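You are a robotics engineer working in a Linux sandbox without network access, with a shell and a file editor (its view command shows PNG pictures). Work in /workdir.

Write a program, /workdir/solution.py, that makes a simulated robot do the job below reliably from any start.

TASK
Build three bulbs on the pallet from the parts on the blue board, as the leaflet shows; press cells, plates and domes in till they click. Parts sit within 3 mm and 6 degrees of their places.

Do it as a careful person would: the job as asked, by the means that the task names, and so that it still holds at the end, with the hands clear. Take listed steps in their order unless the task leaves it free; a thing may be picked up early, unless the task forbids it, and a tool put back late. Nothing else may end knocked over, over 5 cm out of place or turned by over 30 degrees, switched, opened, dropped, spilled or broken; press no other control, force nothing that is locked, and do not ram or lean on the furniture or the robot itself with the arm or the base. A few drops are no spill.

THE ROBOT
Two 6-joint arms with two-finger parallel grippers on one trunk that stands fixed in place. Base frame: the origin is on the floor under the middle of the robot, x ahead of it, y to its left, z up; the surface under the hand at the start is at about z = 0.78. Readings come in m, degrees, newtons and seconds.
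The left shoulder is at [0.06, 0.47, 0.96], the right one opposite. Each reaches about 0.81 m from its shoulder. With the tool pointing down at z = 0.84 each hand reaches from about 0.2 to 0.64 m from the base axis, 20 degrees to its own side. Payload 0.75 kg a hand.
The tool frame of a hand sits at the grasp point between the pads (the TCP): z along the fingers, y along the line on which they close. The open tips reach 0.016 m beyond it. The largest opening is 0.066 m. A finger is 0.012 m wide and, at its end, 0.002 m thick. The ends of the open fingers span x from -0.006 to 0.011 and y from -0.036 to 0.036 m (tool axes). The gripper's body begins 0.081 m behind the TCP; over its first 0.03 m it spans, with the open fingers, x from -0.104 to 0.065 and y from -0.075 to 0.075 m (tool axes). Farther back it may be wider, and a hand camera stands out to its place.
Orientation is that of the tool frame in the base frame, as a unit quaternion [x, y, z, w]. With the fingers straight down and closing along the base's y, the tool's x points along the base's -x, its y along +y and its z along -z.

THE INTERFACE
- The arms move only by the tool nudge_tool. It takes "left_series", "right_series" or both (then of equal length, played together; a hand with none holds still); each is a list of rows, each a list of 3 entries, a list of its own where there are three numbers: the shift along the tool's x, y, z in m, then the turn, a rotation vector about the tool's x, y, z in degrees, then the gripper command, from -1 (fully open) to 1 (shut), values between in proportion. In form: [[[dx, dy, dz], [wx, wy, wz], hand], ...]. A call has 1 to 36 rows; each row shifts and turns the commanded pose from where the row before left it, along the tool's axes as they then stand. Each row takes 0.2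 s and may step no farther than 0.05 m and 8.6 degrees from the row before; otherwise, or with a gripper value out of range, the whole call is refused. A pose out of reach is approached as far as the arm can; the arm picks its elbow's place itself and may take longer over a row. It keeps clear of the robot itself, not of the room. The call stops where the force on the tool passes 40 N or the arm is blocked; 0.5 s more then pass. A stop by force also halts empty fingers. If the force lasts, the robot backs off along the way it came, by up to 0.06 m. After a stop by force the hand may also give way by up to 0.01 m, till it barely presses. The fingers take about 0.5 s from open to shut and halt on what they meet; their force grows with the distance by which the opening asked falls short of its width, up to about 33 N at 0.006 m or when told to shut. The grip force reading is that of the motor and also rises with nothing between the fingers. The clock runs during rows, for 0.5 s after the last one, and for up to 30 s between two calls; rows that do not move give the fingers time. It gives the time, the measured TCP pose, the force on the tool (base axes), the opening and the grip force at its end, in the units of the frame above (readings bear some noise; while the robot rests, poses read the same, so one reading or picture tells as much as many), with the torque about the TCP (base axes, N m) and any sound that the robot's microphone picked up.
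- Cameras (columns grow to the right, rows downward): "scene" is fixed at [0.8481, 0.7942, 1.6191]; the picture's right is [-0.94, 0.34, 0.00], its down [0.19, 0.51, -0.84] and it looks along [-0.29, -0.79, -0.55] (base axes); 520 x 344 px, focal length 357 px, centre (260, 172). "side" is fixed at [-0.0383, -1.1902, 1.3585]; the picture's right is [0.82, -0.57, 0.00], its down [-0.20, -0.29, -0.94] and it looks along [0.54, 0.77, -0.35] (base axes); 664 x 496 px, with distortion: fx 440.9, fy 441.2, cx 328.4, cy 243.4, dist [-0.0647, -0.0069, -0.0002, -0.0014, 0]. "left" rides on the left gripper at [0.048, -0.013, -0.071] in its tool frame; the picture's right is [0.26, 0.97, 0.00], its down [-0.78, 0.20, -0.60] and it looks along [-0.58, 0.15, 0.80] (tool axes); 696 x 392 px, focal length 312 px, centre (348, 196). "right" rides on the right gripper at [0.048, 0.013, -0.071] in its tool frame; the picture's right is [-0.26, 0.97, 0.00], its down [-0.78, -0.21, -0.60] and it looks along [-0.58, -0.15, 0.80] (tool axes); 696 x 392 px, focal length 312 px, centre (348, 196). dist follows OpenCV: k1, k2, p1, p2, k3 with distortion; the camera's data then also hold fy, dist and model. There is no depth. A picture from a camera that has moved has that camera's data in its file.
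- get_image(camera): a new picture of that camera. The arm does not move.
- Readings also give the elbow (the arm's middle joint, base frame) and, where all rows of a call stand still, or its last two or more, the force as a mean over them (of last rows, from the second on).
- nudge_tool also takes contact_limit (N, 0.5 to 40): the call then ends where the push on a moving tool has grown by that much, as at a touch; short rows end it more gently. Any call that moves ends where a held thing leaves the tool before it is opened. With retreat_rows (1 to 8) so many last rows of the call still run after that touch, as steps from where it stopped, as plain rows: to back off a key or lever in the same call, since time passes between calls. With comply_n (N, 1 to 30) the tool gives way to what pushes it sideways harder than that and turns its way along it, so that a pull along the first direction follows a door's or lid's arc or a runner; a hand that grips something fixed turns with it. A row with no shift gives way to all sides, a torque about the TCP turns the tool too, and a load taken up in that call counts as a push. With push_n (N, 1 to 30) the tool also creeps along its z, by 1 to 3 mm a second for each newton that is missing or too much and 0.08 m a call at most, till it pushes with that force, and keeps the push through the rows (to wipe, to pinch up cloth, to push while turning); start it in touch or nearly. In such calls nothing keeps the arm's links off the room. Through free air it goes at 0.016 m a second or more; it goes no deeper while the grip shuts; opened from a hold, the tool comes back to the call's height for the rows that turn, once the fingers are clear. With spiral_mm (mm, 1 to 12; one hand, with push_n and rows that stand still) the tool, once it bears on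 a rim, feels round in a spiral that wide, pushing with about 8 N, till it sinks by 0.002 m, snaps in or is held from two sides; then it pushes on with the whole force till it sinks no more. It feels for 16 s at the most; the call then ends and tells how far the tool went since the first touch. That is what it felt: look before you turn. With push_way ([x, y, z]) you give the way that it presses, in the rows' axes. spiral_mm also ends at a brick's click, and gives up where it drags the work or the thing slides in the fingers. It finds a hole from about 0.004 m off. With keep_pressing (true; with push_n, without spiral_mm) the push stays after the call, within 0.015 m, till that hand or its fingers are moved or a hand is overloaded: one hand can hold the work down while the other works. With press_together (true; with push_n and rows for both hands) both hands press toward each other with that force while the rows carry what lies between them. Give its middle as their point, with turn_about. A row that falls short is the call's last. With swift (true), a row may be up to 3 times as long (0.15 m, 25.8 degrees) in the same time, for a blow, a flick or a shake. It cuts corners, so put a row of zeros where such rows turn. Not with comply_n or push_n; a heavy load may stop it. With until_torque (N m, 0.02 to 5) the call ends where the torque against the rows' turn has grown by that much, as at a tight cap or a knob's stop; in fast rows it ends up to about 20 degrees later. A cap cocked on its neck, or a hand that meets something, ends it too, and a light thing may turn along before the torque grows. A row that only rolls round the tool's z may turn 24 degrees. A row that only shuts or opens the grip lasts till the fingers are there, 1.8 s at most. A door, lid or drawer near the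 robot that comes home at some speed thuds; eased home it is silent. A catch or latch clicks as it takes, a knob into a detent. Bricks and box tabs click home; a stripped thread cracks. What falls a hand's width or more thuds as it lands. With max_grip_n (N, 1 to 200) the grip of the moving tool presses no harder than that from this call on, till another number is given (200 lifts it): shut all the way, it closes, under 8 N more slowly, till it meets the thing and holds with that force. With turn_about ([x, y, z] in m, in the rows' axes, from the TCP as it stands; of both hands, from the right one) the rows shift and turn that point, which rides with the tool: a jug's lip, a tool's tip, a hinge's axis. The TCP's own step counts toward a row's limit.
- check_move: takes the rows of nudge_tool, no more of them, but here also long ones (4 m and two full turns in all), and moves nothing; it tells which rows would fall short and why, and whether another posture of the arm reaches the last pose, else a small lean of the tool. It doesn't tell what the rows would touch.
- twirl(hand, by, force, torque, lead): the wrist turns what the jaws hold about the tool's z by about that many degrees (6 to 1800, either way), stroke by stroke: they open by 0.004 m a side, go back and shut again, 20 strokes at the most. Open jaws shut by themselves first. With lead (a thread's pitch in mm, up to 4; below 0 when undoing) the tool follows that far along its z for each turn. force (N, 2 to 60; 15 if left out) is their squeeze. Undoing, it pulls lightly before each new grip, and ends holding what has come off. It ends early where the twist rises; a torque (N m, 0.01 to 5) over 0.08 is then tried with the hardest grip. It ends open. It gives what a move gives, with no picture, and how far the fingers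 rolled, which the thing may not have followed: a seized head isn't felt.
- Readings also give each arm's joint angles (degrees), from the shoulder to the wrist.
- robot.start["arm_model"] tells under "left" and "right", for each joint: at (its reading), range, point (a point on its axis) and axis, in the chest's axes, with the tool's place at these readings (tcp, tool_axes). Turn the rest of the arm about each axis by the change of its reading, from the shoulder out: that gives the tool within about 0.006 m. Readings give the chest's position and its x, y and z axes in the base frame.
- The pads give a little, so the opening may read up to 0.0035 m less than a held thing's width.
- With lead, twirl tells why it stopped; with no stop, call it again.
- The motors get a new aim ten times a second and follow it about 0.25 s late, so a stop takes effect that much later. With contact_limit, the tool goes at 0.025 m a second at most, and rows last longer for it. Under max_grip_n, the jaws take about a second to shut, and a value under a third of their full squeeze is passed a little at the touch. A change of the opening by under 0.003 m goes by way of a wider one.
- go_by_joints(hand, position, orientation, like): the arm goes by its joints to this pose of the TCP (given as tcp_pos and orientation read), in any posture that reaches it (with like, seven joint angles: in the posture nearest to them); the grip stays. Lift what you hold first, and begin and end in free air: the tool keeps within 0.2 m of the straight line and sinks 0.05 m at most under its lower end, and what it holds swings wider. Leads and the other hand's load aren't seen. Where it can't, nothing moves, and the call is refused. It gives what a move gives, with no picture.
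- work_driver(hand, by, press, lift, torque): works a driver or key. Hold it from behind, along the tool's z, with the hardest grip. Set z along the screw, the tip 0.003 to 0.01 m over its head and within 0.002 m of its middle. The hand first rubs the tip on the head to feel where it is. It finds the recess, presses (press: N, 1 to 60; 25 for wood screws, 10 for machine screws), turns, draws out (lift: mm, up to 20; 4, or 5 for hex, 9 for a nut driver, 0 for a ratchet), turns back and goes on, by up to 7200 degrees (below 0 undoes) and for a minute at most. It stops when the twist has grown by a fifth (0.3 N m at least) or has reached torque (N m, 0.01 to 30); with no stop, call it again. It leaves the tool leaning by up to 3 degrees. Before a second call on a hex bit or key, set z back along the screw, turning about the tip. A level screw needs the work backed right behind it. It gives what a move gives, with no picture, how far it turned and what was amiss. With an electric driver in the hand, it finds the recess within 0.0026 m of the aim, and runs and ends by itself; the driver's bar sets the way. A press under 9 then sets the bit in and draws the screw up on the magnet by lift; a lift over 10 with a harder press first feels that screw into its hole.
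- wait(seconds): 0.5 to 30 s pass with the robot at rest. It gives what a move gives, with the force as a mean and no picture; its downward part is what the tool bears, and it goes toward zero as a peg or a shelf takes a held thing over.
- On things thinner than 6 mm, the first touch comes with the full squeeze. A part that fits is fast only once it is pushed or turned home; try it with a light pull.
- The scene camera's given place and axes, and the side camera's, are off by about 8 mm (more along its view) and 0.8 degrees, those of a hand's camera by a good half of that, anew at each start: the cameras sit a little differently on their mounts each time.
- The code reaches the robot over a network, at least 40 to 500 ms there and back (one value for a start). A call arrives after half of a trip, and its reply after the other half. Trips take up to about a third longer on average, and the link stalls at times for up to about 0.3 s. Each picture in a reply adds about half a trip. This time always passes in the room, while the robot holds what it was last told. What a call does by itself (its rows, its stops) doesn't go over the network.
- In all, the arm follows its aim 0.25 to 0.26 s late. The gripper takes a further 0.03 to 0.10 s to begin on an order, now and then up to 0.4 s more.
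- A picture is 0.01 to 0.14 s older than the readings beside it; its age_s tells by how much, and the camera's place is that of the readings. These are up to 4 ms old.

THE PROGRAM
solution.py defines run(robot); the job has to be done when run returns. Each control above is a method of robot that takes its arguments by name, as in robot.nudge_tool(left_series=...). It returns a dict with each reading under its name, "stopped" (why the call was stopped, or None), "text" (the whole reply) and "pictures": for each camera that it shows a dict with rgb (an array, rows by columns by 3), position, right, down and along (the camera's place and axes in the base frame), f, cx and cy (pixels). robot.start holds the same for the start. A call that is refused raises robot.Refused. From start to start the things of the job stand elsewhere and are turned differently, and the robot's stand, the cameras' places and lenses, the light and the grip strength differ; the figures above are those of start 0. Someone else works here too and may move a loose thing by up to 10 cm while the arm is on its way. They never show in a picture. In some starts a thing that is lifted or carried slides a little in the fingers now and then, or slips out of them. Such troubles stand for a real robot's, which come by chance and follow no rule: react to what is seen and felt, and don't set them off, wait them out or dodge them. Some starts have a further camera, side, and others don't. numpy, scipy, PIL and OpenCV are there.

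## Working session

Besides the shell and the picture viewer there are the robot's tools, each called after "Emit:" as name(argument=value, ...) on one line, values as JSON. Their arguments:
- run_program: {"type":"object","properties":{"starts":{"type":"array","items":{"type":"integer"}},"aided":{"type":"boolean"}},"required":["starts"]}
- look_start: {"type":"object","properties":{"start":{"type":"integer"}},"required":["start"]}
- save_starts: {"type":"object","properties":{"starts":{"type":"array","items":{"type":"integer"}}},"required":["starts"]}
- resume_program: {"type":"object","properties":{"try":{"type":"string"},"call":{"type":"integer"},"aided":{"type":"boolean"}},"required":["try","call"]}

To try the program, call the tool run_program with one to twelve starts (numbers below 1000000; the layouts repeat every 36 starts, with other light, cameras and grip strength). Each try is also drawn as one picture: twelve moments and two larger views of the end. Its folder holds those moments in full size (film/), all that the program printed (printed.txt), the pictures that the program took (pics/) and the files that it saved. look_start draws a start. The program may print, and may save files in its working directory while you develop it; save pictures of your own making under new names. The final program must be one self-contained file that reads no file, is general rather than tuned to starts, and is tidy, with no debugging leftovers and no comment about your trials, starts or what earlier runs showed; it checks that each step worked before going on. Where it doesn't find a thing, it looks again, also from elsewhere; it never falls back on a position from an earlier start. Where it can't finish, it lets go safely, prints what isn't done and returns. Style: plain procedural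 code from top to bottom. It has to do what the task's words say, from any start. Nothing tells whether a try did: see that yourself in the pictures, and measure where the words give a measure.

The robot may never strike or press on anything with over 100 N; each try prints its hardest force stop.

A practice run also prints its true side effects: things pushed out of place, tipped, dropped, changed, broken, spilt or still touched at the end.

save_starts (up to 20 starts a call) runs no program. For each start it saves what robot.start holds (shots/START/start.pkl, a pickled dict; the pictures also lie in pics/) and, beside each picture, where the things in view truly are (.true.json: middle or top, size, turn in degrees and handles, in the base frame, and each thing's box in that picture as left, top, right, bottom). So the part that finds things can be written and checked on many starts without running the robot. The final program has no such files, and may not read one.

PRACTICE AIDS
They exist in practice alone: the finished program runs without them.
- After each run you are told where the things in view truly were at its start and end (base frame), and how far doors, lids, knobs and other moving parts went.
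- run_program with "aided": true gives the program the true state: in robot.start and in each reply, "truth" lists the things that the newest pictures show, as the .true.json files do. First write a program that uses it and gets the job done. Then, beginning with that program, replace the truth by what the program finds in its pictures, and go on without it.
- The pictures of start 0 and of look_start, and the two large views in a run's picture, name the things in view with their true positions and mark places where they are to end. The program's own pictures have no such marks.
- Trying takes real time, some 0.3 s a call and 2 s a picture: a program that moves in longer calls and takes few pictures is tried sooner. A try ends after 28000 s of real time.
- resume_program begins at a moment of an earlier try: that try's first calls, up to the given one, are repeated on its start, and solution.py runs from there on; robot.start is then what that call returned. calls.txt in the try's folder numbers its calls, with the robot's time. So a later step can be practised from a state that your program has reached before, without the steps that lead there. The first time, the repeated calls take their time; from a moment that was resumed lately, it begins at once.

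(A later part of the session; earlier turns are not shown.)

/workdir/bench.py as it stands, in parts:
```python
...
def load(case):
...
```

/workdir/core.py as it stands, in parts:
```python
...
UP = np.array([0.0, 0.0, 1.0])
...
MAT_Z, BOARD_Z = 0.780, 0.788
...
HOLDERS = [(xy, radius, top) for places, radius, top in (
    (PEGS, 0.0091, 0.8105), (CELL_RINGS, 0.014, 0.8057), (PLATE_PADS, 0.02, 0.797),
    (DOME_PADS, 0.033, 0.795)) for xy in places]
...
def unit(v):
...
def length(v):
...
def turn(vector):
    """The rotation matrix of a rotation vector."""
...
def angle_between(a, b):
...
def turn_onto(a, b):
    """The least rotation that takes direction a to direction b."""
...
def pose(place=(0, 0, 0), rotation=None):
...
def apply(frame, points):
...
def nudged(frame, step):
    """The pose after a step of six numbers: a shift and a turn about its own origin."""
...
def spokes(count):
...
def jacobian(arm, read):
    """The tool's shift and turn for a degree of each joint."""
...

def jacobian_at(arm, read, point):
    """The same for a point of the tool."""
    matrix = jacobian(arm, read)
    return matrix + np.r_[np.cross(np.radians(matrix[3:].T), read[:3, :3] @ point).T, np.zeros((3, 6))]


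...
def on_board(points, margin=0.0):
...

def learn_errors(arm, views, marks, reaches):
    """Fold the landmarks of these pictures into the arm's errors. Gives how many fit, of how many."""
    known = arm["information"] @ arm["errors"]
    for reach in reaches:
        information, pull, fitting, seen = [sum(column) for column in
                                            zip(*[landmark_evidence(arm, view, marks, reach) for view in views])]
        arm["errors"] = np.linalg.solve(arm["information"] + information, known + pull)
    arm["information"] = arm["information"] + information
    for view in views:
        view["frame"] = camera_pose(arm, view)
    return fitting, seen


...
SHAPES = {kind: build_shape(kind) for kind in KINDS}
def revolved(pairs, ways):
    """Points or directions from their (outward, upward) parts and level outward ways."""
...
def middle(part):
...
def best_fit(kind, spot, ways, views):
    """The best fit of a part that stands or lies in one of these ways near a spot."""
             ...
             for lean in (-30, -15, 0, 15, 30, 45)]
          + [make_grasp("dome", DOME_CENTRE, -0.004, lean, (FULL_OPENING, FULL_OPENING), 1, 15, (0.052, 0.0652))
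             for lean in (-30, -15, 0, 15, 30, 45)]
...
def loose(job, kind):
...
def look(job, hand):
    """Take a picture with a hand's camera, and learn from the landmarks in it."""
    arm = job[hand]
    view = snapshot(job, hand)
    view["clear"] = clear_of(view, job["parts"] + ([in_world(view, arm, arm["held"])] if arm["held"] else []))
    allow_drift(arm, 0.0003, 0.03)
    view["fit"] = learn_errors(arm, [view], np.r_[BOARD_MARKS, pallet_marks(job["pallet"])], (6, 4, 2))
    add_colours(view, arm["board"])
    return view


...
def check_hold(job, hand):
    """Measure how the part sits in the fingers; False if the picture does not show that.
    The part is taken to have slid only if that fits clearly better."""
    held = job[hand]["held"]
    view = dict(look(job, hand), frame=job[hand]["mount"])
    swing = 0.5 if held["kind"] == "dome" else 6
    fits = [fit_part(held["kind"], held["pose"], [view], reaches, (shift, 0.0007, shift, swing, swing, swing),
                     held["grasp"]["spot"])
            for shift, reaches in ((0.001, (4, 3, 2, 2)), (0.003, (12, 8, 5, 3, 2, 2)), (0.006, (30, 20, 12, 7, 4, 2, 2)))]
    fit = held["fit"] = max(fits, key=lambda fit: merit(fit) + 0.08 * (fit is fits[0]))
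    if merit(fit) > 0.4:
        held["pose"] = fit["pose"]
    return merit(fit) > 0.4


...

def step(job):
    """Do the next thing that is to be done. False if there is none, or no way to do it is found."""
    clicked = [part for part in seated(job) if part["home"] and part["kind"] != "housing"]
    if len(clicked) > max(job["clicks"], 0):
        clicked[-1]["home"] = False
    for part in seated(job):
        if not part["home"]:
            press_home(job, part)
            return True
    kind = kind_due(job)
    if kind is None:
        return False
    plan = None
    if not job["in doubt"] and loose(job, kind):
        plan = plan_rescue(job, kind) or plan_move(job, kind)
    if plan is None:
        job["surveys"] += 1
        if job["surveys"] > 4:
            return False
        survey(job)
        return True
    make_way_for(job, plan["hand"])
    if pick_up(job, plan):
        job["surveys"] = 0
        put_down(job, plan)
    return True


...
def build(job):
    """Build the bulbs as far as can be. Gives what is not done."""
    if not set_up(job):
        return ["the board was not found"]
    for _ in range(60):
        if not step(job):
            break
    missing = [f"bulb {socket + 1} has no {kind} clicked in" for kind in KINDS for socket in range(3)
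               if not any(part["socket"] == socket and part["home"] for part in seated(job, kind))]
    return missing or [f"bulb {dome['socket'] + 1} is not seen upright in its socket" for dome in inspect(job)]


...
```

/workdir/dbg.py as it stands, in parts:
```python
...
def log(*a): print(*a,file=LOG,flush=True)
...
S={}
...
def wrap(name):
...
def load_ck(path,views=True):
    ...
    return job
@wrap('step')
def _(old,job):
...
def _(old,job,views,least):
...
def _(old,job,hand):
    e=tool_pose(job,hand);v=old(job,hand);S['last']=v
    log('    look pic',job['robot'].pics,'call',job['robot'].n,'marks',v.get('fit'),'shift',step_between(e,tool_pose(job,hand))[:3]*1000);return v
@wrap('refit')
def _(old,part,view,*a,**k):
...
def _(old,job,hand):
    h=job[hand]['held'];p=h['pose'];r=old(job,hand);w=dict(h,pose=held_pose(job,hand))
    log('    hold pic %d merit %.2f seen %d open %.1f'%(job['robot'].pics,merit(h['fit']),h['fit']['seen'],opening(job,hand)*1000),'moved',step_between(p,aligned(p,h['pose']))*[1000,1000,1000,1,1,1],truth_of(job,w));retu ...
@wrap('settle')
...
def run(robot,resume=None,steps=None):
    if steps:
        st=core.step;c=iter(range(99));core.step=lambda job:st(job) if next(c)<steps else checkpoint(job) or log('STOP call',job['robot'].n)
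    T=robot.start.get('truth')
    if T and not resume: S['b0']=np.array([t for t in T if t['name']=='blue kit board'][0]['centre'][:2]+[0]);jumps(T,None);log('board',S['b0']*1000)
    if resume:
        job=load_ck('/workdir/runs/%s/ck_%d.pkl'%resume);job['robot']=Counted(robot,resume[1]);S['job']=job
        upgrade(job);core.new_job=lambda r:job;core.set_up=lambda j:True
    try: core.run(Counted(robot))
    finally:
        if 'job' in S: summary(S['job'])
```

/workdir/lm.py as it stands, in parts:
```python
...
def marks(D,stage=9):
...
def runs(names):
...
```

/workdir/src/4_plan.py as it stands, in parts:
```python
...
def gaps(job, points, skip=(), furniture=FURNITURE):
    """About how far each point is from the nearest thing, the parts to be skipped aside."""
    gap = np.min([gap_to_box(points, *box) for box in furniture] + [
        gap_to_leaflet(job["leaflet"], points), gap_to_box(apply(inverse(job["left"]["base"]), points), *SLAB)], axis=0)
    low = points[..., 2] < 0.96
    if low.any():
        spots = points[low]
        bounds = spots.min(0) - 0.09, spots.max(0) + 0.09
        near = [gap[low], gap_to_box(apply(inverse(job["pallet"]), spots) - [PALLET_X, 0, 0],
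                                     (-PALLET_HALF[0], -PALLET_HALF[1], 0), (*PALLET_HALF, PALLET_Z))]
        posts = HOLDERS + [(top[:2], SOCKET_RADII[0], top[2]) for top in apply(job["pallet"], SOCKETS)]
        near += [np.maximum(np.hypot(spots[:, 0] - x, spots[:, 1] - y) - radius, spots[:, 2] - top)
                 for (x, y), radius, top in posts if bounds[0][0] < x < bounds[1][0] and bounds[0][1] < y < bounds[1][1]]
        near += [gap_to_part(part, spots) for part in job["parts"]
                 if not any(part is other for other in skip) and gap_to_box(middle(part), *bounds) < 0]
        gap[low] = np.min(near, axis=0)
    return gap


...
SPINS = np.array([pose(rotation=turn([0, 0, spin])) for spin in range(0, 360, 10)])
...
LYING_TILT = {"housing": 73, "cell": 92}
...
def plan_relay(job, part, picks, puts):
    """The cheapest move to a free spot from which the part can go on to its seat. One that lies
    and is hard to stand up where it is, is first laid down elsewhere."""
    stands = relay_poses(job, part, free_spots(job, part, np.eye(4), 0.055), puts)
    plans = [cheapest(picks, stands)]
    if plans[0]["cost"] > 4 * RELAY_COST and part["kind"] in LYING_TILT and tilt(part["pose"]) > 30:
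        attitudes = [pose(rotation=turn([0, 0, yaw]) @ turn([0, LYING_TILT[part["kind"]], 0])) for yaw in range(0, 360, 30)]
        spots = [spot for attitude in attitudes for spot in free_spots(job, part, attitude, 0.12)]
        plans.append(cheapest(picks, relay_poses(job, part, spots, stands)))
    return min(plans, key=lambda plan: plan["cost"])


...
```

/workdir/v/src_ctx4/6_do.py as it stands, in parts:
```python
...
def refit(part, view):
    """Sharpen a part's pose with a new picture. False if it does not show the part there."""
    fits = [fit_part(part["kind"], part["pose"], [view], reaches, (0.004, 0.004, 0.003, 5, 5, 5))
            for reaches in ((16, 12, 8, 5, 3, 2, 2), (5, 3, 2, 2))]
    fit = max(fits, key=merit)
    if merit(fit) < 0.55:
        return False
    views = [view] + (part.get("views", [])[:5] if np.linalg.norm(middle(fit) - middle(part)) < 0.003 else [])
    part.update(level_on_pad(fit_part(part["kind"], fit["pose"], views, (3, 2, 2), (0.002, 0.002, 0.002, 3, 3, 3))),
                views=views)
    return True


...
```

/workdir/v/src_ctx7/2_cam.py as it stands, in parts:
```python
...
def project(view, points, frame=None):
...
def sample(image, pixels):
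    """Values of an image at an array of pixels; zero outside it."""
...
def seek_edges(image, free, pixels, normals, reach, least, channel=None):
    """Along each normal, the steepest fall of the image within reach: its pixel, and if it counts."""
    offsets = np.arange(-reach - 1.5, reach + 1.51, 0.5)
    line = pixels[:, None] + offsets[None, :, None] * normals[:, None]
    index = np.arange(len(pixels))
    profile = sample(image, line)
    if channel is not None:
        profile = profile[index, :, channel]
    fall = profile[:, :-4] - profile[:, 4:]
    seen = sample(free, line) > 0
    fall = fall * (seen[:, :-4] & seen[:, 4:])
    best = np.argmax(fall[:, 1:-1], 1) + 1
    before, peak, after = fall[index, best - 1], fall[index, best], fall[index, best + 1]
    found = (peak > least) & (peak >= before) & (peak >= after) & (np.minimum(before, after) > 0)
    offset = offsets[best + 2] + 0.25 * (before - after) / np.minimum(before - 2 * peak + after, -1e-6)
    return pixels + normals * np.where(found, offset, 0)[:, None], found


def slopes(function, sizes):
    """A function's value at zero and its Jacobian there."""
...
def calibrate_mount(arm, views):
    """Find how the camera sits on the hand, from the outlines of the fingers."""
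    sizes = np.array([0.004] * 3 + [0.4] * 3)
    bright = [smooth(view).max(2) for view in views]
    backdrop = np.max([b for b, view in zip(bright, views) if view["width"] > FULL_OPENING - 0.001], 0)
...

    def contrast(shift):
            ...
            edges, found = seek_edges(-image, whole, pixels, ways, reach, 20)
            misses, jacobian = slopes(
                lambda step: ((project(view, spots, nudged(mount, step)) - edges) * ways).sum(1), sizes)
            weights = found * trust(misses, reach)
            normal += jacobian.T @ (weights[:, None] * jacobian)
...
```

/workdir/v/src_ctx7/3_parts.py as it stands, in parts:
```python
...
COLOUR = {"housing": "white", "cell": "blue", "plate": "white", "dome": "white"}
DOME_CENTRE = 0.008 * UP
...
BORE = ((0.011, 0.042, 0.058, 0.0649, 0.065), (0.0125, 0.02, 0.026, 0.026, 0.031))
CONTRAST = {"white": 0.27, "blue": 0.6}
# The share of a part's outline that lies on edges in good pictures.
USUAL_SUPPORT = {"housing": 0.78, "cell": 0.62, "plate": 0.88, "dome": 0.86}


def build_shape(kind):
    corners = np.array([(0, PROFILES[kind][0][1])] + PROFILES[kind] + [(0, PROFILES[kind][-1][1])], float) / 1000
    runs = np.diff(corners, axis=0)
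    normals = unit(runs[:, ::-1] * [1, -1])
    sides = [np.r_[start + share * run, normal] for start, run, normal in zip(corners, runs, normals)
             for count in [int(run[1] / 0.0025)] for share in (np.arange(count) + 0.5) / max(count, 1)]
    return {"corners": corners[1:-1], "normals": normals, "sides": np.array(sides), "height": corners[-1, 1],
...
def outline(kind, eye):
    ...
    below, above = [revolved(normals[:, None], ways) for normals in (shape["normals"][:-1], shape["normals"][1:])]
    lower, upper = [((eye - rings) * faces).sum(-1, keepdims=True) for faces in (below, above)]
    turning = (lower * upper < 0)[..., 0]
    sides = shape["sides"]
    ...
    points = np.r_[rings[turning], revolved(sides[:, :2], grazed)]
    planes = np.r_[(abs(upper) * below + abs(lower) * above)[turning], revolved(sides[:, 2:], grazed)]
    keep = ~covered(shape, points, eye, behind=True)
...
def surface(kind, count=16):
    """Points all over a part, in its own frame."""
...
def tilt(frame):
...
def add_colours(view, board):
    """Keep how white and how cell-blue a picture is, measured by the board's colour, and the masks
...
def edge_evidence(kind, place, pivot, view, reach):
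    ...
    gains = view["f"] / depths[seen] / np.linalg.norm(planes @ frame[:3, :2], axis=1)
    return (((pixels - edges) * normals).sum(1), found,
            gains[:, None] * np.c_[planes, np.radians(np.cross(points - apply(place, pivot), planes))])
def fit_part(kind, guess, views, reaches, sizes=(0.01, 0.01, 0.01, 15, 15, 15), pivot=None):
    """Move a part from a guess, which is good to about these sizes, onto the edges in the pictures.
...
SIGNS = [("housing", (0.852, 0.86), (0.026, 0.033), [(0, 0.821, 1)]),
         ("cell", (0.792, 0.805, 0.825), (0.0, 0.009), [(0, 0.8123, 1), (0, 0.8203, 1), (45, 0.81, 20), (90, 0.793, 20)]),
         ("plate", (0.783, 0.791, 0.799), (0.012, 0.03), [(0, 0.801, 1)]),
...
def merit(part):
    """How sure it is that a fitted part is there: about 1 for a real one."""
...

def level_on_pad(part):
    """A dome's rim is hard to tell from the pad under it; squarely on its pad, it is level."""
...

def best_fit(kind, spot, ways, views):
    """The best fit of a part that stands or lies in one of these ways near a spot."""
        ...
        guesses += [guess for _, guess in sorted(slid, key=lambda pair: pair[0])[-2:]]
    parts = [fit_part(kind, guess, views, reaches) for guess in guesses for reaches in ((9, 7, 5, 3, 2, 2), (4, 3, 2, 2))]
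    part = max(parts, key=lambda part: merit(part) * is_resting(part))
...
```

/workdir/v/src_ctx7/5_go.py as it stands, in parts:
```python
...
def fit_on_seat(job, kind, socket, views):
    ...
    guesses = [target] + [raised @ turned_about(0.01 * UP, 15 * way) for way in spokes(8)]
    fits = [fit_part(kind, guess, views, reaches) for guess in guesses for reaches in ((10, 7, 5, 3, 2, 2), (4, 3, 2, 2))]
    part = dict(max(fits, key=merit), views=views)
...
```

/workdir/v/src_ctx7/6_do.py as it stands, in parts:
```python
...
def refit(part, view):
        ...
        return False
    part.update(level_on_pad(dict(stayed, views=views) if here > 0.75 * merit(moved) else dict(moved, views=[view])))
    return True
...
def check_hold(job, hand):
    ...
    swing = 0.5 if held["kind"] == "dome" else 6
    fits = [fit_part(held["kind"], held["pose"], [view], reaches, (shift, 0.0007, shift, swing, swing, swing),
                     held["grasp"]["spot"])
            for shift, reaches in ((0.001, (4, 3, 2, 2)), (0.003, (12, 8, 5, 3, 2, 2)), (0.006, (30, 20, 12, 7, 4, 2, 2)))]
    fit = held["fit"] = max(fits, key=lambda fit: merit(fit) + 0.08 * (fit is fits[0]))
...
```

View /workdir/v/a.png

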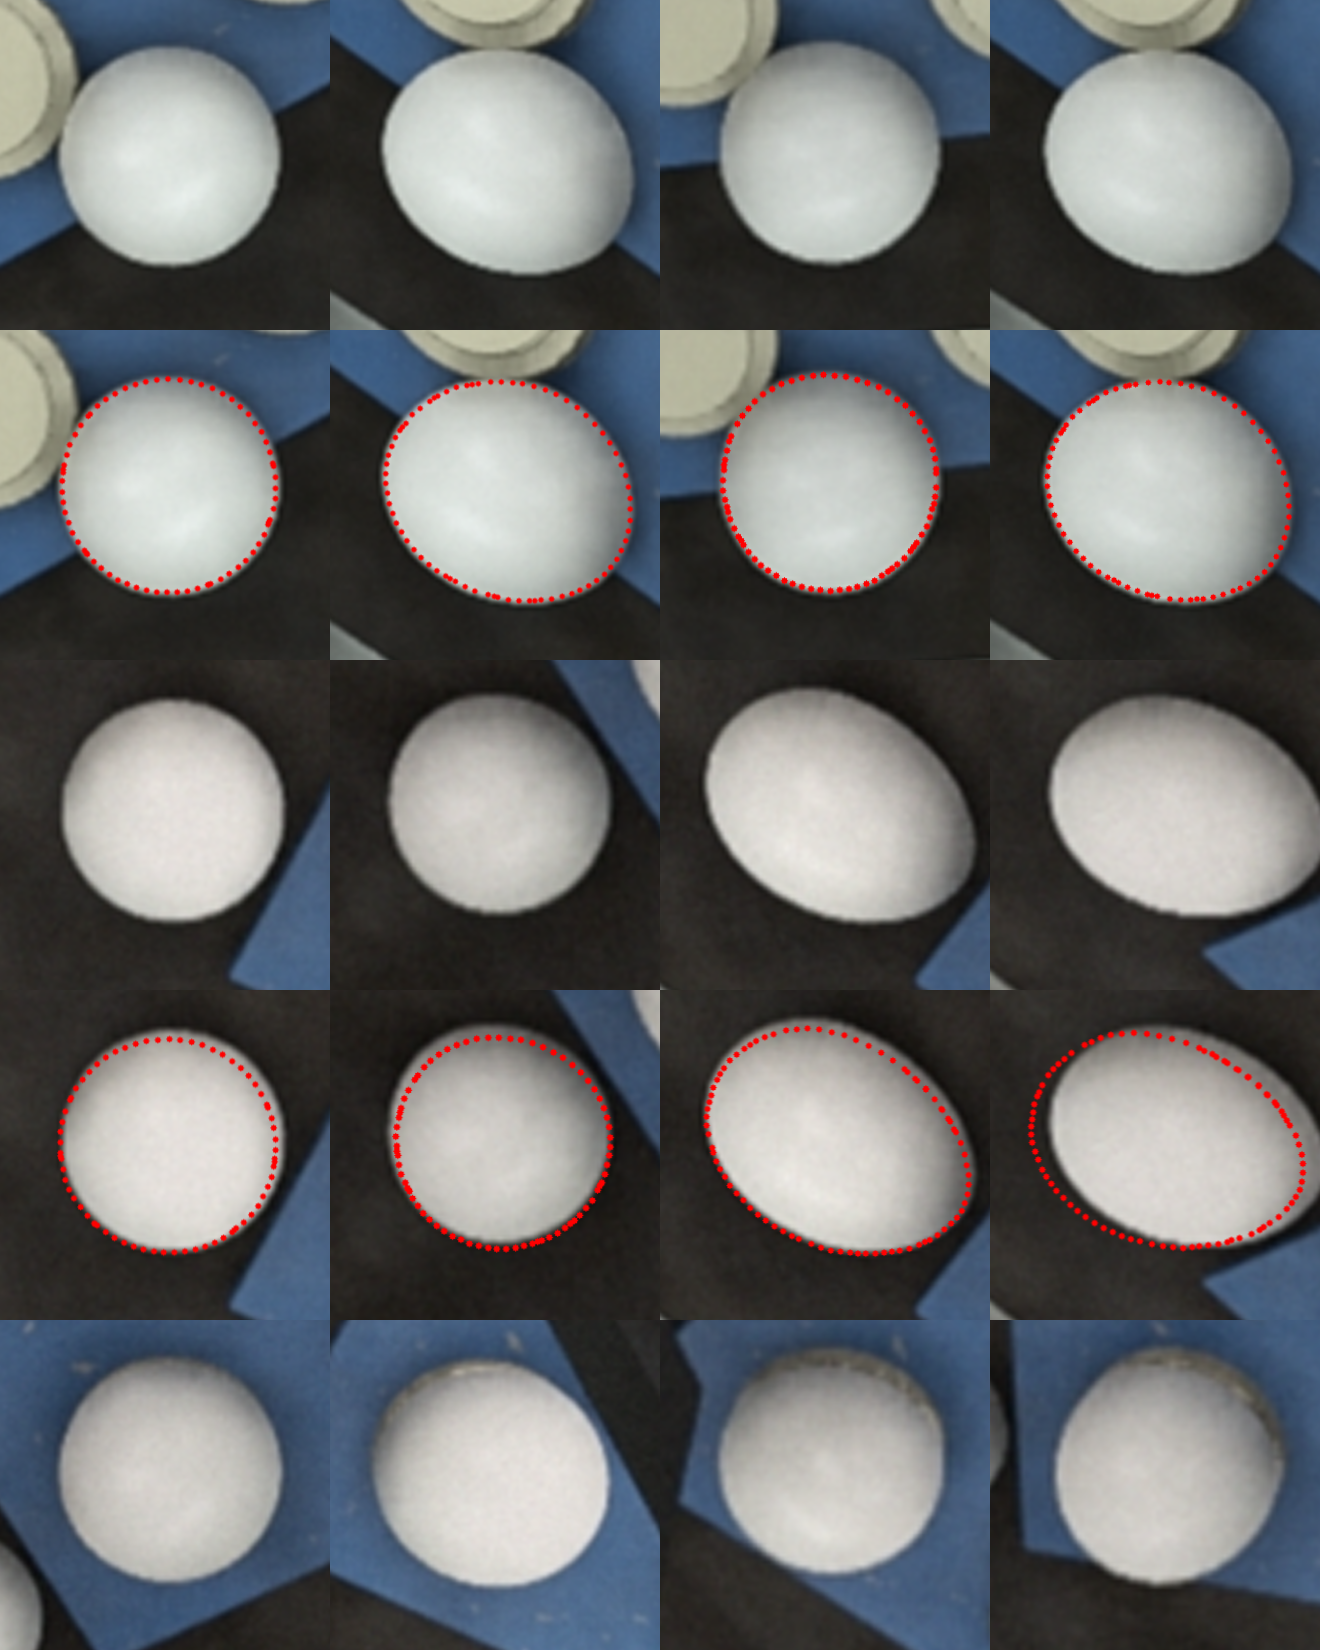

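```bash
cd /workdir && python3 - <<'E'
s=open('src/3_parts.py').read()
a=s.index('def level_on_pad');b=s.index('def best_fit')
s=s[:a]+'''def ground(points):
    """The height of the mat, the board or the holder under each point."""
    tops = [np.where(length(points[:, :2] - xy) < radius, top, MAT_Z) for xy, radius, top in HOLDERS]
    return np.max(tops + [np.where(on_board(points), BOARD_Z, MAT_Z)], axis=0)


def laid_to_rest(part):
    """A dome's outline hardly tells how it leans, so it is taken to lie as low as the ground under its rim allows."""
    if part["kind"] == "dome" and tilt(part["pose"]) < 45:
        centre, rim = apply(part["pose"], DOME_CENTRE), 0.03 * spokes(90)
        falls = (np.linspace(0, 0.4, 21)[:, None, None] * spokes(36)).reshape(-1, 3)
        heights = (ground(centre + rim) + falls @ rim.T).max(1)
        if abs(heights.min() + DOME_CENTRE[2] - centre[2]) < 0.005:
            part["pose"] = pose(centre, turn_onto(UP, UP + falls[np.argmin(heights)])) @ pose(-DOME_CENTRE)
    return part


'''+s[b:]
s=s.replace('level_on_pad','laid_to_rest');open('src/3_parts.py','w').write(s)
s=open('src/6_do.py').read().replace('level_on_pad','laid_to_rest');open('src/6_do.py','w').write(s)
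E
./build.sh; cat > t.py <<'E'
from off import *
import re
for d in sorted(glob.glob('/workdir/runs/03[457]_*')):
    L=open(d+'/log.txt').read().split('\n') if os.path.exists(d+'/log.txt') else []
    n=None
    for i,l in enumerate(L):
        if l.startswith('STEP'): n=int(l.split()[2])
        m=re.search(r'refit dome True.*foot \[(.*?)\] err \[(.*?)\] tilt (\S+)/(\d+) foot (\d+)',l)
        if m:
            c=np.array(m[1].split(),float)/1000
            job=dbg.load_ck('%s/ck_%d.pkl'%(d,n),False)
            p=min(loose(job,'dome'),key=lambda p:length(p['pose'][:3,3]-c))
            if m[4]=='0' and m[3]=='0.0' and m[5]=='795':
                q=laid_to_rest(dict(p));assert tilt(q['pose'])<.1;continue
            v=p['pose'][:3,2]*57;q=laid_to_rest(dict(p))
            print(d[-12:],apply(p['pose'],DOME_CENTRE)*1000,'vis',v[:2],m[3],'true',m[4],m[5],'rest',q['pose'][:2,2]*57,'%.1f'%tilt(q['pose']),'<<<' if abs(tilt(q['pose'])-int(m[4]))>3 else '')
E
python3 t.py
```

```text
034_start109 [ -78.4 -383.3  796.5] vis [ -1.6 -14.5] 16.2 true 16 776 rest [ -2.5 -14.1] 14.6 
034_start109 [  45.6 -419.9  788.7] vis [-2.1  1.2] 2.8 true 0 780 rest [0.0 0.0] 0.0 
034_start111 [ 119.8 -370.5  793.5] vis [ 5.7 -6.2] 9.6 true 10 777 rest [ 6.9 -5.8] 9.1 
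034_start111 [ -52.4 -392.6  794.3] vis [-1.1 -9.7] 9.1 true 11 777 rest [ -0.0 -10.1] 10.2 
034_start115 [  97.9 -275.9  799.8] vis [1.8 5.3] 6.6 true 7 786 rest [4.4 5.2] 6.8 
034_start115 [ -19.8 -427.6  788.7] vis [-2.7  1.2] 2.3 true 0 780 rest [0.0 0.0] 0.0 
034_start116 [ -25.7 -250.8  800.0] vis [ 6.1 -3.2] 6.5 true 6 786 rest [0.0 0.0] 0.0 <<<
034_start116 [-116.0 -369.8  793.6] vis [-7.6 -5.7] 8.0 true 10 777 rest [-6.9 -5.8] 9.1 
034_start130 [ 109.9 -273.9  796.7] vis [-1.0  0.5] 1.0 true 0 788 rest [0.0 0.0] 0.0 
034_start130 [ 131.5 -384.3  792.7] vis [ 4.4 -6.1] 7.6 true 8 778 rest [ 6.1 -5.1] 8.0 
034_start130 [ -22.9 -396.9  793.7] vis [-1.1 -9.3] 8.5 true 10 778 rest [-0.0 -9.0] 9.1 
034_start132 [  -3.0 -412.8  791.1] vis [-1.4 -3.9] 4.0 true 5 779 rest [0.0 0.0] 0.0 <<<
035_start146 [ -95.5 -371.8  795.9] vis [ -8.2 -12.4] 14.8 true 15 776 rest [ -7.2 -12.4] 14.6 
035_start146 [  36.1 -269.9  800.7] vis [-7.0  2.1] 7.8 true 7 787 rest [-3.4  5.9] 6.8 
035_start146 [  43.9 -422.0  788.6] vis [-1.3  0.1] 1.0 true 0 780 rest [0.0 0.0] 0.0 
035_start148 [ -28.7 -228.0  800.8] vis [9.4 0.2] 10.1 true 9 785 rest [9.0 0.0] 9.1 
035_start148 [ 155.2 -345.8  788.3] vis [1.5 1.0] 1.0 true 0 780 rest [0.0 0.0] 0.0 
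035_start149 [ 130.6 -381.4  792.6] vis [ 5.0 -5.3] 7.9 true 8 779 rest [ 6.1 -5.1] 8.0 
035_start149 [ -54.0 -412.2  790.8] vis [-0.5 -3.3] 4.5 true 5 779 rest [0.0 0.0] 0.0 <<<
035_start150 [ -17.1 -396.1  793.5] vis [  0.2 -10.5] 10.5 true 10 779 rest [-0.0 -9.0] 9.1 
035_start150 [  -4.9 -220.1  795.8] vis [0.9 0.1] 1.3 true 0 788 rest [0.0 0.0] 0.0 
035_start150 [-106.7 -242.9  800.2] vis [-14.9   0.6] 14.6 true 16 783 rest [-15.4   0.0] 15.6 
035_start170 [ 160.7 -334.8  788.6] vis [-1.5  2.3] 2.2 true 0 780 rest [0.0 0.0] 0.0 
035_start170 [  -9.2 -423.7  788.6] vis [-1.4  1.4] 2.9 true 0 780 rest [0.0 0.0] 0.0 
035_start171 [ 108.7 -378.8  793.4] vis [ 3.6 -7.8] 10.6 true 10 778 rest [ 5.0 -8.7] 10.2 
035_start171 [  -0.5 -299.5  799.5] vis [5.2 3.6] 7.0 true 7 787 rest [5.9 3.4] 6.8 
035_start173 [ 131.4 -337.9  794.0] vis [10.7  0.0] 11.5 true 11 778 rest [10.1  0.0] 10.2 
035_start173 [ -98.5 -372.6  795.7] vis [ -8.8 -10.7] 14.0 true 14 776 rest [ -9.2 -11.0] 14.6 
035_start175 [ 151.6 -335.7  790.7] vis [4.4 1.2] 4.2 true 5 780 rest [0.0 0.0] 0.0 <<<
035_start175 [  53.8 -403.4  793.1] vis [-3.9 -8.0] 8.2 true 9 777 rest [-0.0 -7.9] 8.0 
035_start175 [  53.2 -400.7  793.3] vis [-3.2 -8.1] 7.8 true 9 777 rest [-0.0 -9.0] 9.1 
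035_start175 [  54.5 -400.1  793.1] vis [-3.3 -8.4] 9.0 true 9 777 rest [-0.0 -9.0] 9.1 
035_start177 [ 148.7 -256.7  792.2] vis [6.4 0.7] 7.0 true 8 779 rest [7.9 0.0] 8.0 
035_start177 [ 101.9 -381.1  793.5] vis [ 1.1 -8.4] 8.8 true 11 777 rest [ 5.0 -8.7] 10.2 
035_start177 [ -41.6 -391.4  794.2] vis [-1.6 -8.3] 7.8 true 11 777 rest [ -0.0 -10.1] 10.2 
035_start178 [-113.4 -241.5  798.7] vis [-15.2   1.0] 15.0 true 16 777 rest [-17.4   0.0] 17.7 
035_start178 [ 148.0 -338.9  792.2] vis [ 6.5 -0.0] 6.8 true 8 778 rest [7.9 0.0] 8.0 
035_start178 [ -77.9 -422.6  788.8] vis [-0.6  0.4] 0.8 true 0 780 rest [0.0 0.0] 0.0 
037_start181 [ -78.6 -381.1  798.0] vis [ -3.6 -13.2] 14.2 true 17 776 rest [ -2.5 -14.1] 14.6 
037_start181 [  44.5 -419.4  789.9] vis [-7.4  1.7] 8.4 true 0 780 rest [0.0 0.0] 0.0 
037_start190 [ -54.1 -387.5  796.8] vis [ -0.5 -11.0] 9.9 true 15 777 rest [ -0.0 -14.3] 14.6 
037_start190 [  52.0 -386.4  795.8] vis [-3.5 -9.4] 9.6 true 13 779 rest [ -0.0 -11.2] 11.3 
037_start190 [   5.0 -247.0  797.0] vis [-2.7  3.7] 6.1 true 0 788 rest [0.0 0.0] 0.0 
037_start193 [ 109.5 -356.8  796.0] vis [ 6.7 -6.6] 10.9 true 15 777 rest [11.0 -9.2] 14.6 
037_start193 [ -55.7 -406.1  793.4] vis [-0.4 -1.4] 1.0 true 8 778 rest [-0.0 -7.9] 8.0 
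037_start193 [  14.5 -160.3  802.6] vis [-7.9 -8.4] 13.7 true 12 785 rest [-7.9 -8.4] 11.7 
037_start195 [ 151.4 -276.4  791.8] vis [1.6 4.1] 4.5 true 5 779 rest [0.0 0.0] 0.0 <<<
037_start195 [ -78.8 -421.8  790.5] vis [0.3 7.9] 10.7 true 0 780 rest [0.0 0.0] 0.0 
037_start195 [  76.5 -402.3  794.7] vis [-6.4 -3.2] 6.7 true 9 778 rest [-0.0 -7.9] 8.0 
037_start196 [ 147.4 -341.0  793.7] vis [3.9 0.4] 4.4 true 8 779 rest [7.9 0.0] 8.0 
037_start196 [  48.7 -402.8  794.3] vis [-4.1 -5.0] 6.7 true 9 778 rest [-0.0 -7.9] 8.0 
037_start197 [  78.1 -410.3  793.3] vis [-6.2 -4.3] 8.2 true 7 778 rest [-6.2 -4.3] 7.6 
037_start197 [ -95.7 -369.8  797.6] vis [-9.9 -9.5] 11.7 true 16 779 rest [ -7.7 -13.3] 15.6 
037_start197 [ 114.0 -280.8  797.6] vis [-8.3  0.5] 9.8 true 0 788 rest [0.0 0.0] 0.0 
037_start197 [ 122.0 -277.6  796.9] vis [9.0 0.4] 11.1 true 15 777 rest [13.3  0.0] 13.5 
037_start197 [  83.0 -421.0  790.4] vis [-7.1  4.0] 7.9 true 0 780 rest [0.0 0.0] 0.0 
037_start198 [ 155.4 -293.9  789.7] vis [-4.4  2.2] 5.2 true 0 780 rest [0.0 0.0] 0.0 
037_start198 [-103.7 -414.5  790.3] vis [-0.5  5.2] 5.4 true 0 780 rest [0.0 0.0] 0.0 
037_start199 [ -36.2 -395.9  794.8] vis [-1.3 -3.1] 3.3 true 10 778 rest [-0.0 -9.0] 9.1 
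037_start199 [ -35.9 -395.0  795.2] vis [-1.4 -3.8] 2.8 true 10 778 rest [ -0.0 -10.1] 10.2 
037_start200 [  18.6 -420.6  790.0] vis [-7.1  2.8] 10.3 true 0 780 rest [0.0 0.0] 0.0 
037_start200 [ -80.1 -415.5  790.1] vis [-3.4  5.0] 7.1 true 0 780 rest [0.0 0.0] 0.0 
037_start200 [ 161.5 -321.9  789.5] vis [-6.3  0.1] 8.5 true 0 780 rest [0.0 0.0] 0.0 
037_start201 [  76.7 -419.4  789.2] vis [-8.2  1.1] 8.8 true 0 780 rest [0.0 0.0] 0.0 
037_start201 [ -63.5 -264.5  804.2] vis [-6.0 -2.5] 7.9 true 5 791 rest [ 1.6 -8.9] 9.1 <<<
037_start203 [  31.6 -396.9  794.9] vis [-4.0 -5.7] 6.7 true 10 777 rest [-0.0 -9.0] 9.1 
037_start203 [ 149.0 -358.0  792.6] vis [3.3 2.5] 3.5 true 8 779 rest [7.8 1.4] 8.0 
037_start203 [ -78.1 -405.2  795.0] vis [-2.8 -3.1] 3.2 true 8 779 rest [-0.0 -7.9] 8.0 
037_start203 [ -75.9 -405.5  794.2] vis [-0.4 -3.5] 3.1 true 8 779 rest [-0.0 -7.9] 8.0 
```

```bash
cd /workdir && diff <(sed -n '/^PROFILES/,/^OFF_COLOUR/p' v/src_ctx6/3_parts.py) <(sed -n '/^PROFILES/,/^OFF_COLOUR/p' src/3_parts.py); python3 - <<'E'
s=open('src/3_parts.py').read()
s=s.replace('''CONTRAST = {"white": 0.27, "blue": 0.6}
''','''CONTRAST = {"white": 0.27, "blue": 0.6}
# By how many pixels a bright thing's blurred outline lies outside the true one.
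GLARE = {"white": 0.5, "blue": 0.0}
''')
s=s.replace("return (((pixels - edges) * normals).sum(1), found,","return (((pixels - edges) * normals).sum(1) + GLARE[COLOUR[kind]], found,")
open('src/3_parts.py','w').write(s)
E
./build.sh; cat > t.py <<'E'
from off import *
import re,collections
R=collections.defaultdict(list)
for d in sorted(glob.glob('/workdir/runs/03[57]_*')):
    L=open(d+'/log.txt').read().split('\n')
    n=None
    for i,l in enumerate(L):
        if l.startswith('STEP'): n=int(l.split()[2])
        m=re.search(r'refit (\w+) True.*foot \[(.*?)\] err \[(.*?)\] tilt (\S+)/(\d+) foot (\d+)',l)
        if m and m[1]!='cell':
            c=np.array(m[2].split(),float)/1000
            try: job=pickle.load(open('%s/ck_%d.pkl'%(d,n),'rb'))[0]
            except Exception: continue
            P=[p for p in loose(job,m[1]) if length(p['pose'][:3,3]-c)<.006 and len(p.get('views',[]))>3]
            if not P: continue
            p=P[0];V=[pickle.load(open(f,'rb')) for f in p['views']]
            for v in V: add_colours(v,job[v['hand']]['board'])
            row=[]
            for g in (0,.25,.4,.55,.7):
                core.GLARE['white']=g
                q=fit_part(m[1],p['pose'],V,(3,2,2,2))
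                row.append((tilt(q['pose'])-int(m[5]),apply(q['pose'],surface(m[1]))[:,2].min()*1000-int(m[6]),merit(q)))
            R[m[1],m[5]=='0',m[6]=='795'].append(row)
for k,v in sorted(R.items()):
    v=np.array(v);print(k,len(v));print('  tilt err rms',np.sqrt((v[:,:,0]**2).mean(0)),'z mean',v[:,:,1].mean(0),'sd',v[:,:,1].std(0),'merit',(v[:,:,2].mean(0)*100).round())
E
time python3 t.py
```

```text
2,3c2,3
<     "housing": [(11.8, 0), (11.9, 8.3), (15.5, 8.5), (17, 20), (18.4, 27), (19.8, 33), (21.6, 39.5), (23.8, 46),
<                 (26.5, 52.5), (29.6, 59), (32.1, 64.5), (33.2, 67.5), (33.6, 71.9)],
---
>     "housing": [(11.8, 0), (11.9, 8.3), (15.4, 8.5), (16.9, 20), (18.3, 27), (19.7, 33), (21.5, 39.5), (23.7, 46),
>                 (26.4, 52.5), (29.45, 59), (31.95, 64.5), (33.05, 67.5), (33.45, 71.9)],
5,7c5,7
<     "plate": [(30.1, 0.4), (30.1, 1.4), (5.3, 1.6), (5.3, 15)],
<     "dome": [(30.5, 0), (30.5, 3.4), (33.5, 3.5), (33.7, 8.2), (33, 14.2), (31, 20.2), (27.9, 26.2), (23.7, 31.2),
<              (18.5, 35.3), (12.8, 38.6), (6.5, 40.5), (1, 41.2)]}
---
>     "plate": [(29.85, 0.4), (29.85, 1.4), (5.3, 1.6), (5.3, 15)],
>     "dome": [(30, 0), (30, 3.4), (32.9, 3.5), (33.1, 8.2), (32.4, 14.1), (30.4, 20), (27.4, 25.9), (23.3, 30.8),
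>              (18.2, 34.8), (12.6, 38), (6.4, 39.9), (1, 40.6)]}
10c10
<     "housing": [(33.6, 71.9, 1, 0, 0, 1), (31.6, 71.9, -1, 0, 0, 1), (10, 0, -1, 0, 0, -1)],
---
>     "housing": [(33.45, 71.9, 1, 0, 0, 1), (31.45, 71.9, -1, 0, 0, 1), (10, 0, -1, 0, 0, -1)],
('dome', False, False) 40
  tilt err rms [3.9 2.4 1.5 0.9 1.5] z mean [5.0 4.0 3.3 2.5 1.7] sd [1.9 1.5 1.4 1.4 1.5] merit [ 93.0 100.0 104.0 105.0 106.0]
('dome', True, False) 17
  tilt err rms [6.7 4.1 2.8 2.0 2.4] z mean [-1.6 -0.9 -0.5 -0.4 -0.9] sd [0.7 0.7 0.7 0.7 0.9] merit [ 92.0  99.0 102.0 103.0 103.0]
('dome', True, True) 13
  tilt err rms [3.9 1.9 1.6 2.1 3.3] z mean [-0.6 -0.2 -0.3 -0.9 -1.9] sd [0.4 0.4 0.5 0.6 0.6] merit [85.0 91.0 93.0 94.0 95.0]
('housing', False, False) 17
  tilt err rms [0.5 0.6 0.7 0.9 1.1] z mean [30.4 30.2 30.0 29.9 29.7] sd [3.5 3.6 3.5 3.5 3.6] merit [89.0 89.0 87.0 83.0 78.0]
('housing', True, False) 55
  tilt err rms [0.3 0.3 0.5 0.6 0.8] z mean [ 0.9  0.6  0.3  0.1 -0.2] sd [0.2 0.2 0.2 0.2 0.3] merit [89.0 94.0 95.0 94.0 92.0]
('plate', False, False) 36
  tilt err rms [1.0 1.0 1.2 1.5 1.8] z mean [3.0 2.5 2.2 1.9 1.5] sd [1.1 1.2 1.3 1.3 1.4] merit [96.0 98.0 97.0 94.0 89.0]
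('plate', True, False) 29
  tilt err rms [1.2 0.6 1.0 1.6 2.2] z mean [ 0.7  0.6  0.3 -0.3 -0.9] sd [0.3 0.2 0.3 0.4 0.4] merit [ 97.0 100.0  98.0  96.0  91.0]
real	1m44.972s
user	1m2.993s
sys	0m1.119s
```

```bash
cd /workdir && python3 - <<'E'
def sub(f,*pairs):
    s=open(f).read()
    for a,b in pairs:
        assert s.count(a)==1,(f,a,s.count(a)); s=s.replace(a,b)
    open(f,'w').write(s)
s=open('src/3_parts.py').read()
a=s.index('def laid_to_rest');b=s.index('def best_fit')
s=s[:a]+'''def laid_to_rest(part):
    """A dome's outline tells only roughly how it leans; it lies as low as the ground under its rim allows."""
    if part["kind"] == "dome":
        centre = apply(part["pose"], DOME_CENTRE)
        rim = revolved(SHAPES["dome"]["corners"][[0, 2], None], spokes(90)).reshape(-1, 3)
        falls = (np.linspace(0, 0.4, 21)[:, None, None] * spokes(36)).reshape(-1, 3)
        axis = UP + falls[np.argmin((ground(centre + rim) - rim[:, 2] + falls @ rim.T).max(1))]
        if angle_between(axis, part["pose"][:3, 2]) < 11:
            part["pose"] = pose(centre, turn_onto(UP, axis)) @ pose(-DOME_CENTRE)
    return part


'''+s[b:]
open('src/3_parts.py','w').write(s)
sub('src/3_parts.py',('GLARE = {"white": 0.5,','GLARE = {"white": 0.4,'))
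sub('src/4_plan.py',('DOME_CENTRE, -0.004,','DOME_CENTRE, -0.005,'))
sub('src/5_go.py',('    view["fit"] = learn_errors(','    learn_errors('))
sub('src/6_do.py',('fit = held["fit"] = max(','fit = max('))
sub('dbg.py',("v.get('fit')","S.get('marks')"),
 ("h=job[hand]['held'];p=h['pose'];r=old(job,hand);w=","h=job[hand]['held'];p=h['pose'];S['fits']=[];r=old(job,hand);F=S.pop('fits');fit=max(F,key=lambda f:merit(f)+.08*(f is F[0]));w="),
 ("merit(h['fit']),h['fit']['seen']","merit(fit),fit['seen']"),
 ("@wrap('refit')","@wrap('learn_errors')\ndef _(old,*a):\n    S['marks']=old(*a);return S['marks']\n@wrap('fit_part')\ndef _(old,*a,**k):\n    r=old(*a,**k);S.get('fits',[]).append(r);return r\n@wrap('refit')"))
E
./build.sh; cat > t.py <<'E'
from off import *
import re
E=[]
for d in sorted(glob.glob('/workdir/runs/03[57]_*')):
    L=open(d+'/log.txt').read().split('\n') if os.path.exists(d+'/log.txt') else []
    n=None
    for i,l in enumerate(L):
        if l.startswith('STEP'): n=int(l.split()[2])
        m=re.search(r'refit dome True.*foot \[(.*?)\] err \[(.*?)\] tilt (\S+)/(\d+) foot (\d+)',l)
        if m:
            c=np.array(m[1].split(),float)/1000
            job=pickle.load(open('%s/ck_%d.pkl'%(d,n),'rb'))[0]
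            p=min(loose(job,'dome'),key=lambda p:length(p['pose'][:3,3]-c))
            V=[pickle.load(open(f,'rb')) for f in p['views']]
            for v in V: add_colours(v,job[v['hand']]['board'])
            q=best_fit('dome',middle(p),[(0,.808,1),(180,.806,1)],V);E.append(tilt(q['pose'])-int(m[4]))
            if abs(E[-1])>2.5: print(d[-12:],apply(q['pose'],DOME_CENTRE)*1000,'true',m[4],m[5],'rest',q['pose'][:2,2]*57,'%.1f'%tilt(q['pose']),merit(q))
print(len(E),np.std(E))
E
python3 t.py; python3 -m pyflakes core.py 2>&1 | head; awk 'length>120' core.py | wc -l
```

```text
70 0.6251968063817508
python3.13: No module named pyflakes
7
```

```bash
cd /workdir && cat > lint.py <<'E'
import ast,re,sys
s=open('core.py').read();t=ast.parse(s)
names=[n.name for n in t.body if isinstance(n,ast.FunctionDef)]+[x.id for n in t.body if isinstance(n,ast.Assign) for tg in n.targets for x in ast.walk(tg) if isinstance(x,ast.Name)]
loads=[x.id for x in ast.walk(t) if isinstance(x,ast.Name) and isinstance(x.ctx,ast.Load)]
print('unused',[n for n in names if n not in loads and n!='run'],'dups',[n for n in set(names) if names.count(n)>1])
for f in t.body:
    if isinstance(f,ast.FunctionDef):
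        st={x.id for x in ast.walk(f) if isinstance(x,ast.Name) and isinstance(x.ctx,ast.Store)}|{a.arg for a in f.args.args}
        ld={x.id for x in ast.walk(f) if isinstance(x,ast.Name) and isinstance(x.ctx,ast.Load)}
        if st-ld-{'_'}: print(f.name,'unused local',st-ld-{'_'})
        if st&set(names): print(f.name,'shadows',st&set(names))
        import builtins
        u=ld-st-set(names)-set(dir(builtins))-{'np','cv2','ndimage','Rotation','linear_sum_assignment'}-{a.arg for g in ast.walk(f) if isinstance(g,(ast.Lambda,ast.FunctionDef)) for a in g.args.args}-{g.name for g in ast.walk(f) if isinstance(g,(ast.FunctionDef,ast.ExceptHandler))}-{f.args.kwarg.arg if f.args.kwarg else ''}
        if u: print(f.name,'UNDEFINED',u)
for i,l in enumerate(s.split('\n')):
    if len(l)>120: print(i+1,len(l),l.strip()[:100])
E
python3 lint.py; grep -n "np.linalg.norm" src/*.py | cut -c1-170
```

```text
unused [] dups []
nudged shadows {'step'}
row_between shadows {'step'}
line shadows {'step'}
move UNDEFINED {'pace', 'targets'}
seek_edges shadows {'line'}
slopes shadows {'step'}
calibrate_mount shadows {'jacobian'}
landmark_misses shadows {'jacobian'}
landmark_evidence shadows {'jacobian'}
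build_shape shadows {'run'}
outline shadows {'lower'}
fit_part shadows {'jacobian'}
box_points shadows {'step'}
follow_pallet shadows {'jacobian'}
623 121 lambda step: ((project(view, marks[:, :3], nudged(frame, step)) - edges) * normals).sum(1), [0.01] *
887 122 ("cell", (0.792, 0.805, 0.825), (0.0, 0.009), [(0, 0.8123, 1), (0, 0.8203, 1), (45, 0.81, 20), (90, 
987 122 parts = [fit_part(kind, guess, views, reaches) for guess in guesses for reaches in ((9, 7, 5, 3, 2, 
1126 121 for (x, y), radius, top in posts if bounds[0][0] < x < bounds[1][0] and bounds[0][1] < y < bounds[1]
1308 124 attitudes = [pose(rotation=turn([0, 0, yaw]) @ turn([0, LYING_TILT[part["kind"]], 0])) for yaw in ra
1509 122 fits = [fit_part(kind, guess, views, reaches) for guess in guesses for reaches in ((10, 7, 5, 3, 2, 
1629 123 for shift, reaches in ((0.001, (4, 3, 2, 2)), (0.003, (12, 8, 5, 3, 2, 2)), (0.006, (30, 20, 12, 7, 
src/1_base.py:239:    reach = np.linalg.norm((read[:3, 3] - WRIST_TO_TCP * read[:3, 2] - arm["shoulder"])[:2])
src/1_base.py:282:    count = int(max(np.linalg.norm(step[:3]) / pace, np.linalg.norm(step[3:]) / min(7.5, 400 * pace))) + 1
src/1_base.py:341:    gain = 0.9 if np.linalg.norm(aside) > 0.005 else 0.65
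src/2_cam.py:187:        shares = np.linspace(-1, 1, int(np.linalg.norm(side) / 0.0035))
src/3_parts.py:153:    gains = view["f"] / depths[seen] / np.linalg.norm(planes @ frame[:3, :2], axis=1)
src/3_parts.py:172:    allowed = np.maximum(1.2, 0.0006 * np.linalg.norm(jacobian[:, :3], axis=1))
src/3_parts.py:180:    shown = [sample(view["free"], project(view, ring)).mean() / np.linalg.norm(view["frame"][:3, 3] - place)
src/3_parts.py:306:    return np.linalg.norm(ends[0][:, None] - ends[1], axis=2).min() < reach
src/3_parts.py:312:        np.linalg.norm((spot - middle(part))[:2]) > SHAPES[part["kind"]]["radius"] for part in parts)
src/5_go.py:6:    count = int(max(np.linalg.norm(end[:3, 3] - start[:3, 3]) / 0.035, np.linalg.norm(last[3:] - first[3:]) / 7)) + 2
src/5_go.py:36:    if np.linalg.norm(tool_pose(job, hand)[:3, 3] - place) > 0.04:
src/5_go.py:63:                sharpness = sample(view["free"], project(view, spots)) * (height / np.linalg.norm(rays, axis=1)) ** 3
```

```bash
cd /workdir && cat > ed.py <<'E'
def sub(f,*pairs):
    s=open(f).read()
    for a,b in pairs:
        assert s.count(a)==1,(f,a,s.count(a)); s=s.replace(a,b)
    open(f,'w').write(s)
E
python3 - <<'E'
from ed import sub
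import glob,re
sub('src/3_parts.py',('np.linalg.norm(planes @ frame[:3, :2], axis=1)','length(planes @ frame[:3, :2])'),
 ('np.linalg.norm(jacobian[:, :3], axis=1)','length(jacobian[:, :3])'),
 ('np.linalg.norm(ends[0][:, None] - ends[1], axis=2)','length(ends[0][:, None] - ends[1])'),
 ('''         ("cell", (0.792, 0.805, 0.825), (0.0, 0.009), [(0, 0.8123, 1), (0, 0.8203, 1), (45, 0.81, 20), (90, 0.793, 20)]),''',
  '''         ("cell", (0.792, 0.805, 0.825), (0.0, 0.009),
          [(0, 0.8123, 1), (0, 0.8203, 1), (45, 0.81, 20), (90, 0.793, 20)]),'''),
 ('''    parts = [fit_part(kind, guess, views, reaches) for guess in guesses for reaches in ((9, 7, 5, 3, 2, 2), (4, 3, 2, 2))]''',
  '''    parts = [fit_part(kind, guess, views, reaches)
             for guess in guesses for reaches in ((9, 7, 5, 3, 2, 2), (4, 3, 2, 2))]'''),
 ('''    runs = np.diff(corners, axis=0)
    normals = unit(runs[:, ::-1] * [1, -1])
    sides = [np.r_[start + share * run, normal] for start, run, normal in zip(corners, runs, normals)
             for count in [int(run[1] / 0.0025)] for''','''    spans = np.diff(corners, axis=0)
    normals = unit(spans[:, ::-1] * [1, -1])
    sides = [np.r_[start + share * span, normal] for start, span, normal in zip(corners, spans, normals)
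             for count in [int(span[1] / 0.0025)] for'''),
 ('lower, upper = [((eye','under, over = [((eye'),('(lower * upper < 0)','(under * over < 0)'),('(abs(upper) * below + abs(lower) * above)','(abs(over) * below + abs(under) * above)'))
sub('src/5_go.py',('np.linalg.norm(rays, axis=1)','length(rays)'),
 ('''    fits = [fit_part(kind, guess, views, reaches) for guess in guesses for reaches in ((10, 7, 5, 3, 2, 2), (4, 3, 2, 2))]''',
  '''    fits = [fit_part(kind, guess, views, reaches)
            for guess in guesses for reaches in ((10, 7, 5, 3, 2, 2), (4, 3, 2, 2))]'''))
sub('src/2_cam.py',('''    misses, jacobian = slopes(
        lambda step: ((project(view, marks[:, :3], nudged(frame, step)) - edges) * normals).sum(1), [0.01] * 3 + [1] * 3)''',
 '''    misses, jacobian = slopes(
        lambda step: ((project(view, marks[:, :3], nudged(frame, step)) - edges) * normals).sum(1),
        [0.01] * 3 + [1] * 3)'''),
 ('''    line = pixels[:, None] + offsets''','''    probes = pixels[:, None] + offsets'''),('sample(image, line)','sample(image, probes)'),('sample(free, line)','sample(free, probes)'))
sub('src/4_plan.py',('''                 for (x, y), radius, top in posts if bounds[0][0] < x < bounds[1][0] and bounds[0][1] < y < bounds[1][1]]''',
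 '''                 for (x, y), radius, top in posts
                 if bounds[0][0] < x < bounds[1][0] and bounds[0][1] < y < bounds[1][1]]'''),
 ('''        attitudes = [pose(rotation=turn([0, 0, yaw]) @ turn([0, LYING_TILT[part["kind"]], 0])) for yaw in range(0, 360, 30)]''',
  '''        attitudes = SPINS[::3] @ pose(rotation=turn([0, LYING_TILT[part["kind"]], 0]))'''))
sub('src/6_do.py',('''    fits = [fit_part(held["kind"], held["pose"], [view], reaches, (shift, 0.0007, shift, swing, swing, swing),
                     held["grasp"]["spot"])
            for shift, reaches in ((0.001, (4, 3, 2, 2)), (0.003, (12, 8, 5, 3, 2, 2)), (0.006, (30, 20, 12, 7, 4, 2, 2)))]''',
 '''    searches = (0.001, (4, 3, 2, 2)), (0.003, (12, 8, 5, 3, 2, 2)), (0.006, (30, 20, 12, 7, 4, 2, 2))
    fits = [fit_part(held["kind"], held["pose"], [view], reaches, (shift, 0.0007, shift, swing, swing, swing),
                     held["grasp"]["spot"]) for shift, reaches in searches]'''))
for f in glob.glob('src/*.py'):
    s=open(f).read().replace('np.linalg.norm(','length(')
    if '1_base' in f: s=re.sub(r'\bjacobian\(','joint_slopes(',s).replace('jacobian_at(','joint_slopes_at(')
    if '7_run' in f: s=s.replace('def step(job)','def do_next(job)').replace('if not step(job)','if not do_next(job)')
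    open(f,'w').write(s)
s=open('dbg.py').read().replace("@wrap('step')","@wrap('do_next')").replace("st=core.step;","st=core.do_next;").replace("core.step=lambda","core.do_next=lambda");open('dbg.py','w').write(s)
E
./build.sh; python3 lint.py; grep -n "step\b\|jacobian" fake.py pl.py | head; python3 fake.py 037_start198:$(ls runs/037_start198/ | grep ck_ | sed 's/ck_//;s/.pkl//' | sort -n | head -1) 2>&1 | tail -5
```

```text
unused [] dups []
move UNDEFINED {'pace', 'targets'}
343 122 joints = np.linalg.lstsq(np.r_[joint_slopes_at(arm, read, point) * weights[:, None], np.diag(play(ar
378 121 return follow(job, hand, [nudged(level, joint_slopes(arm, read) @ np.degrees(torques / JOINT_STIFFNE
All three bulbs are built.
306
343
```

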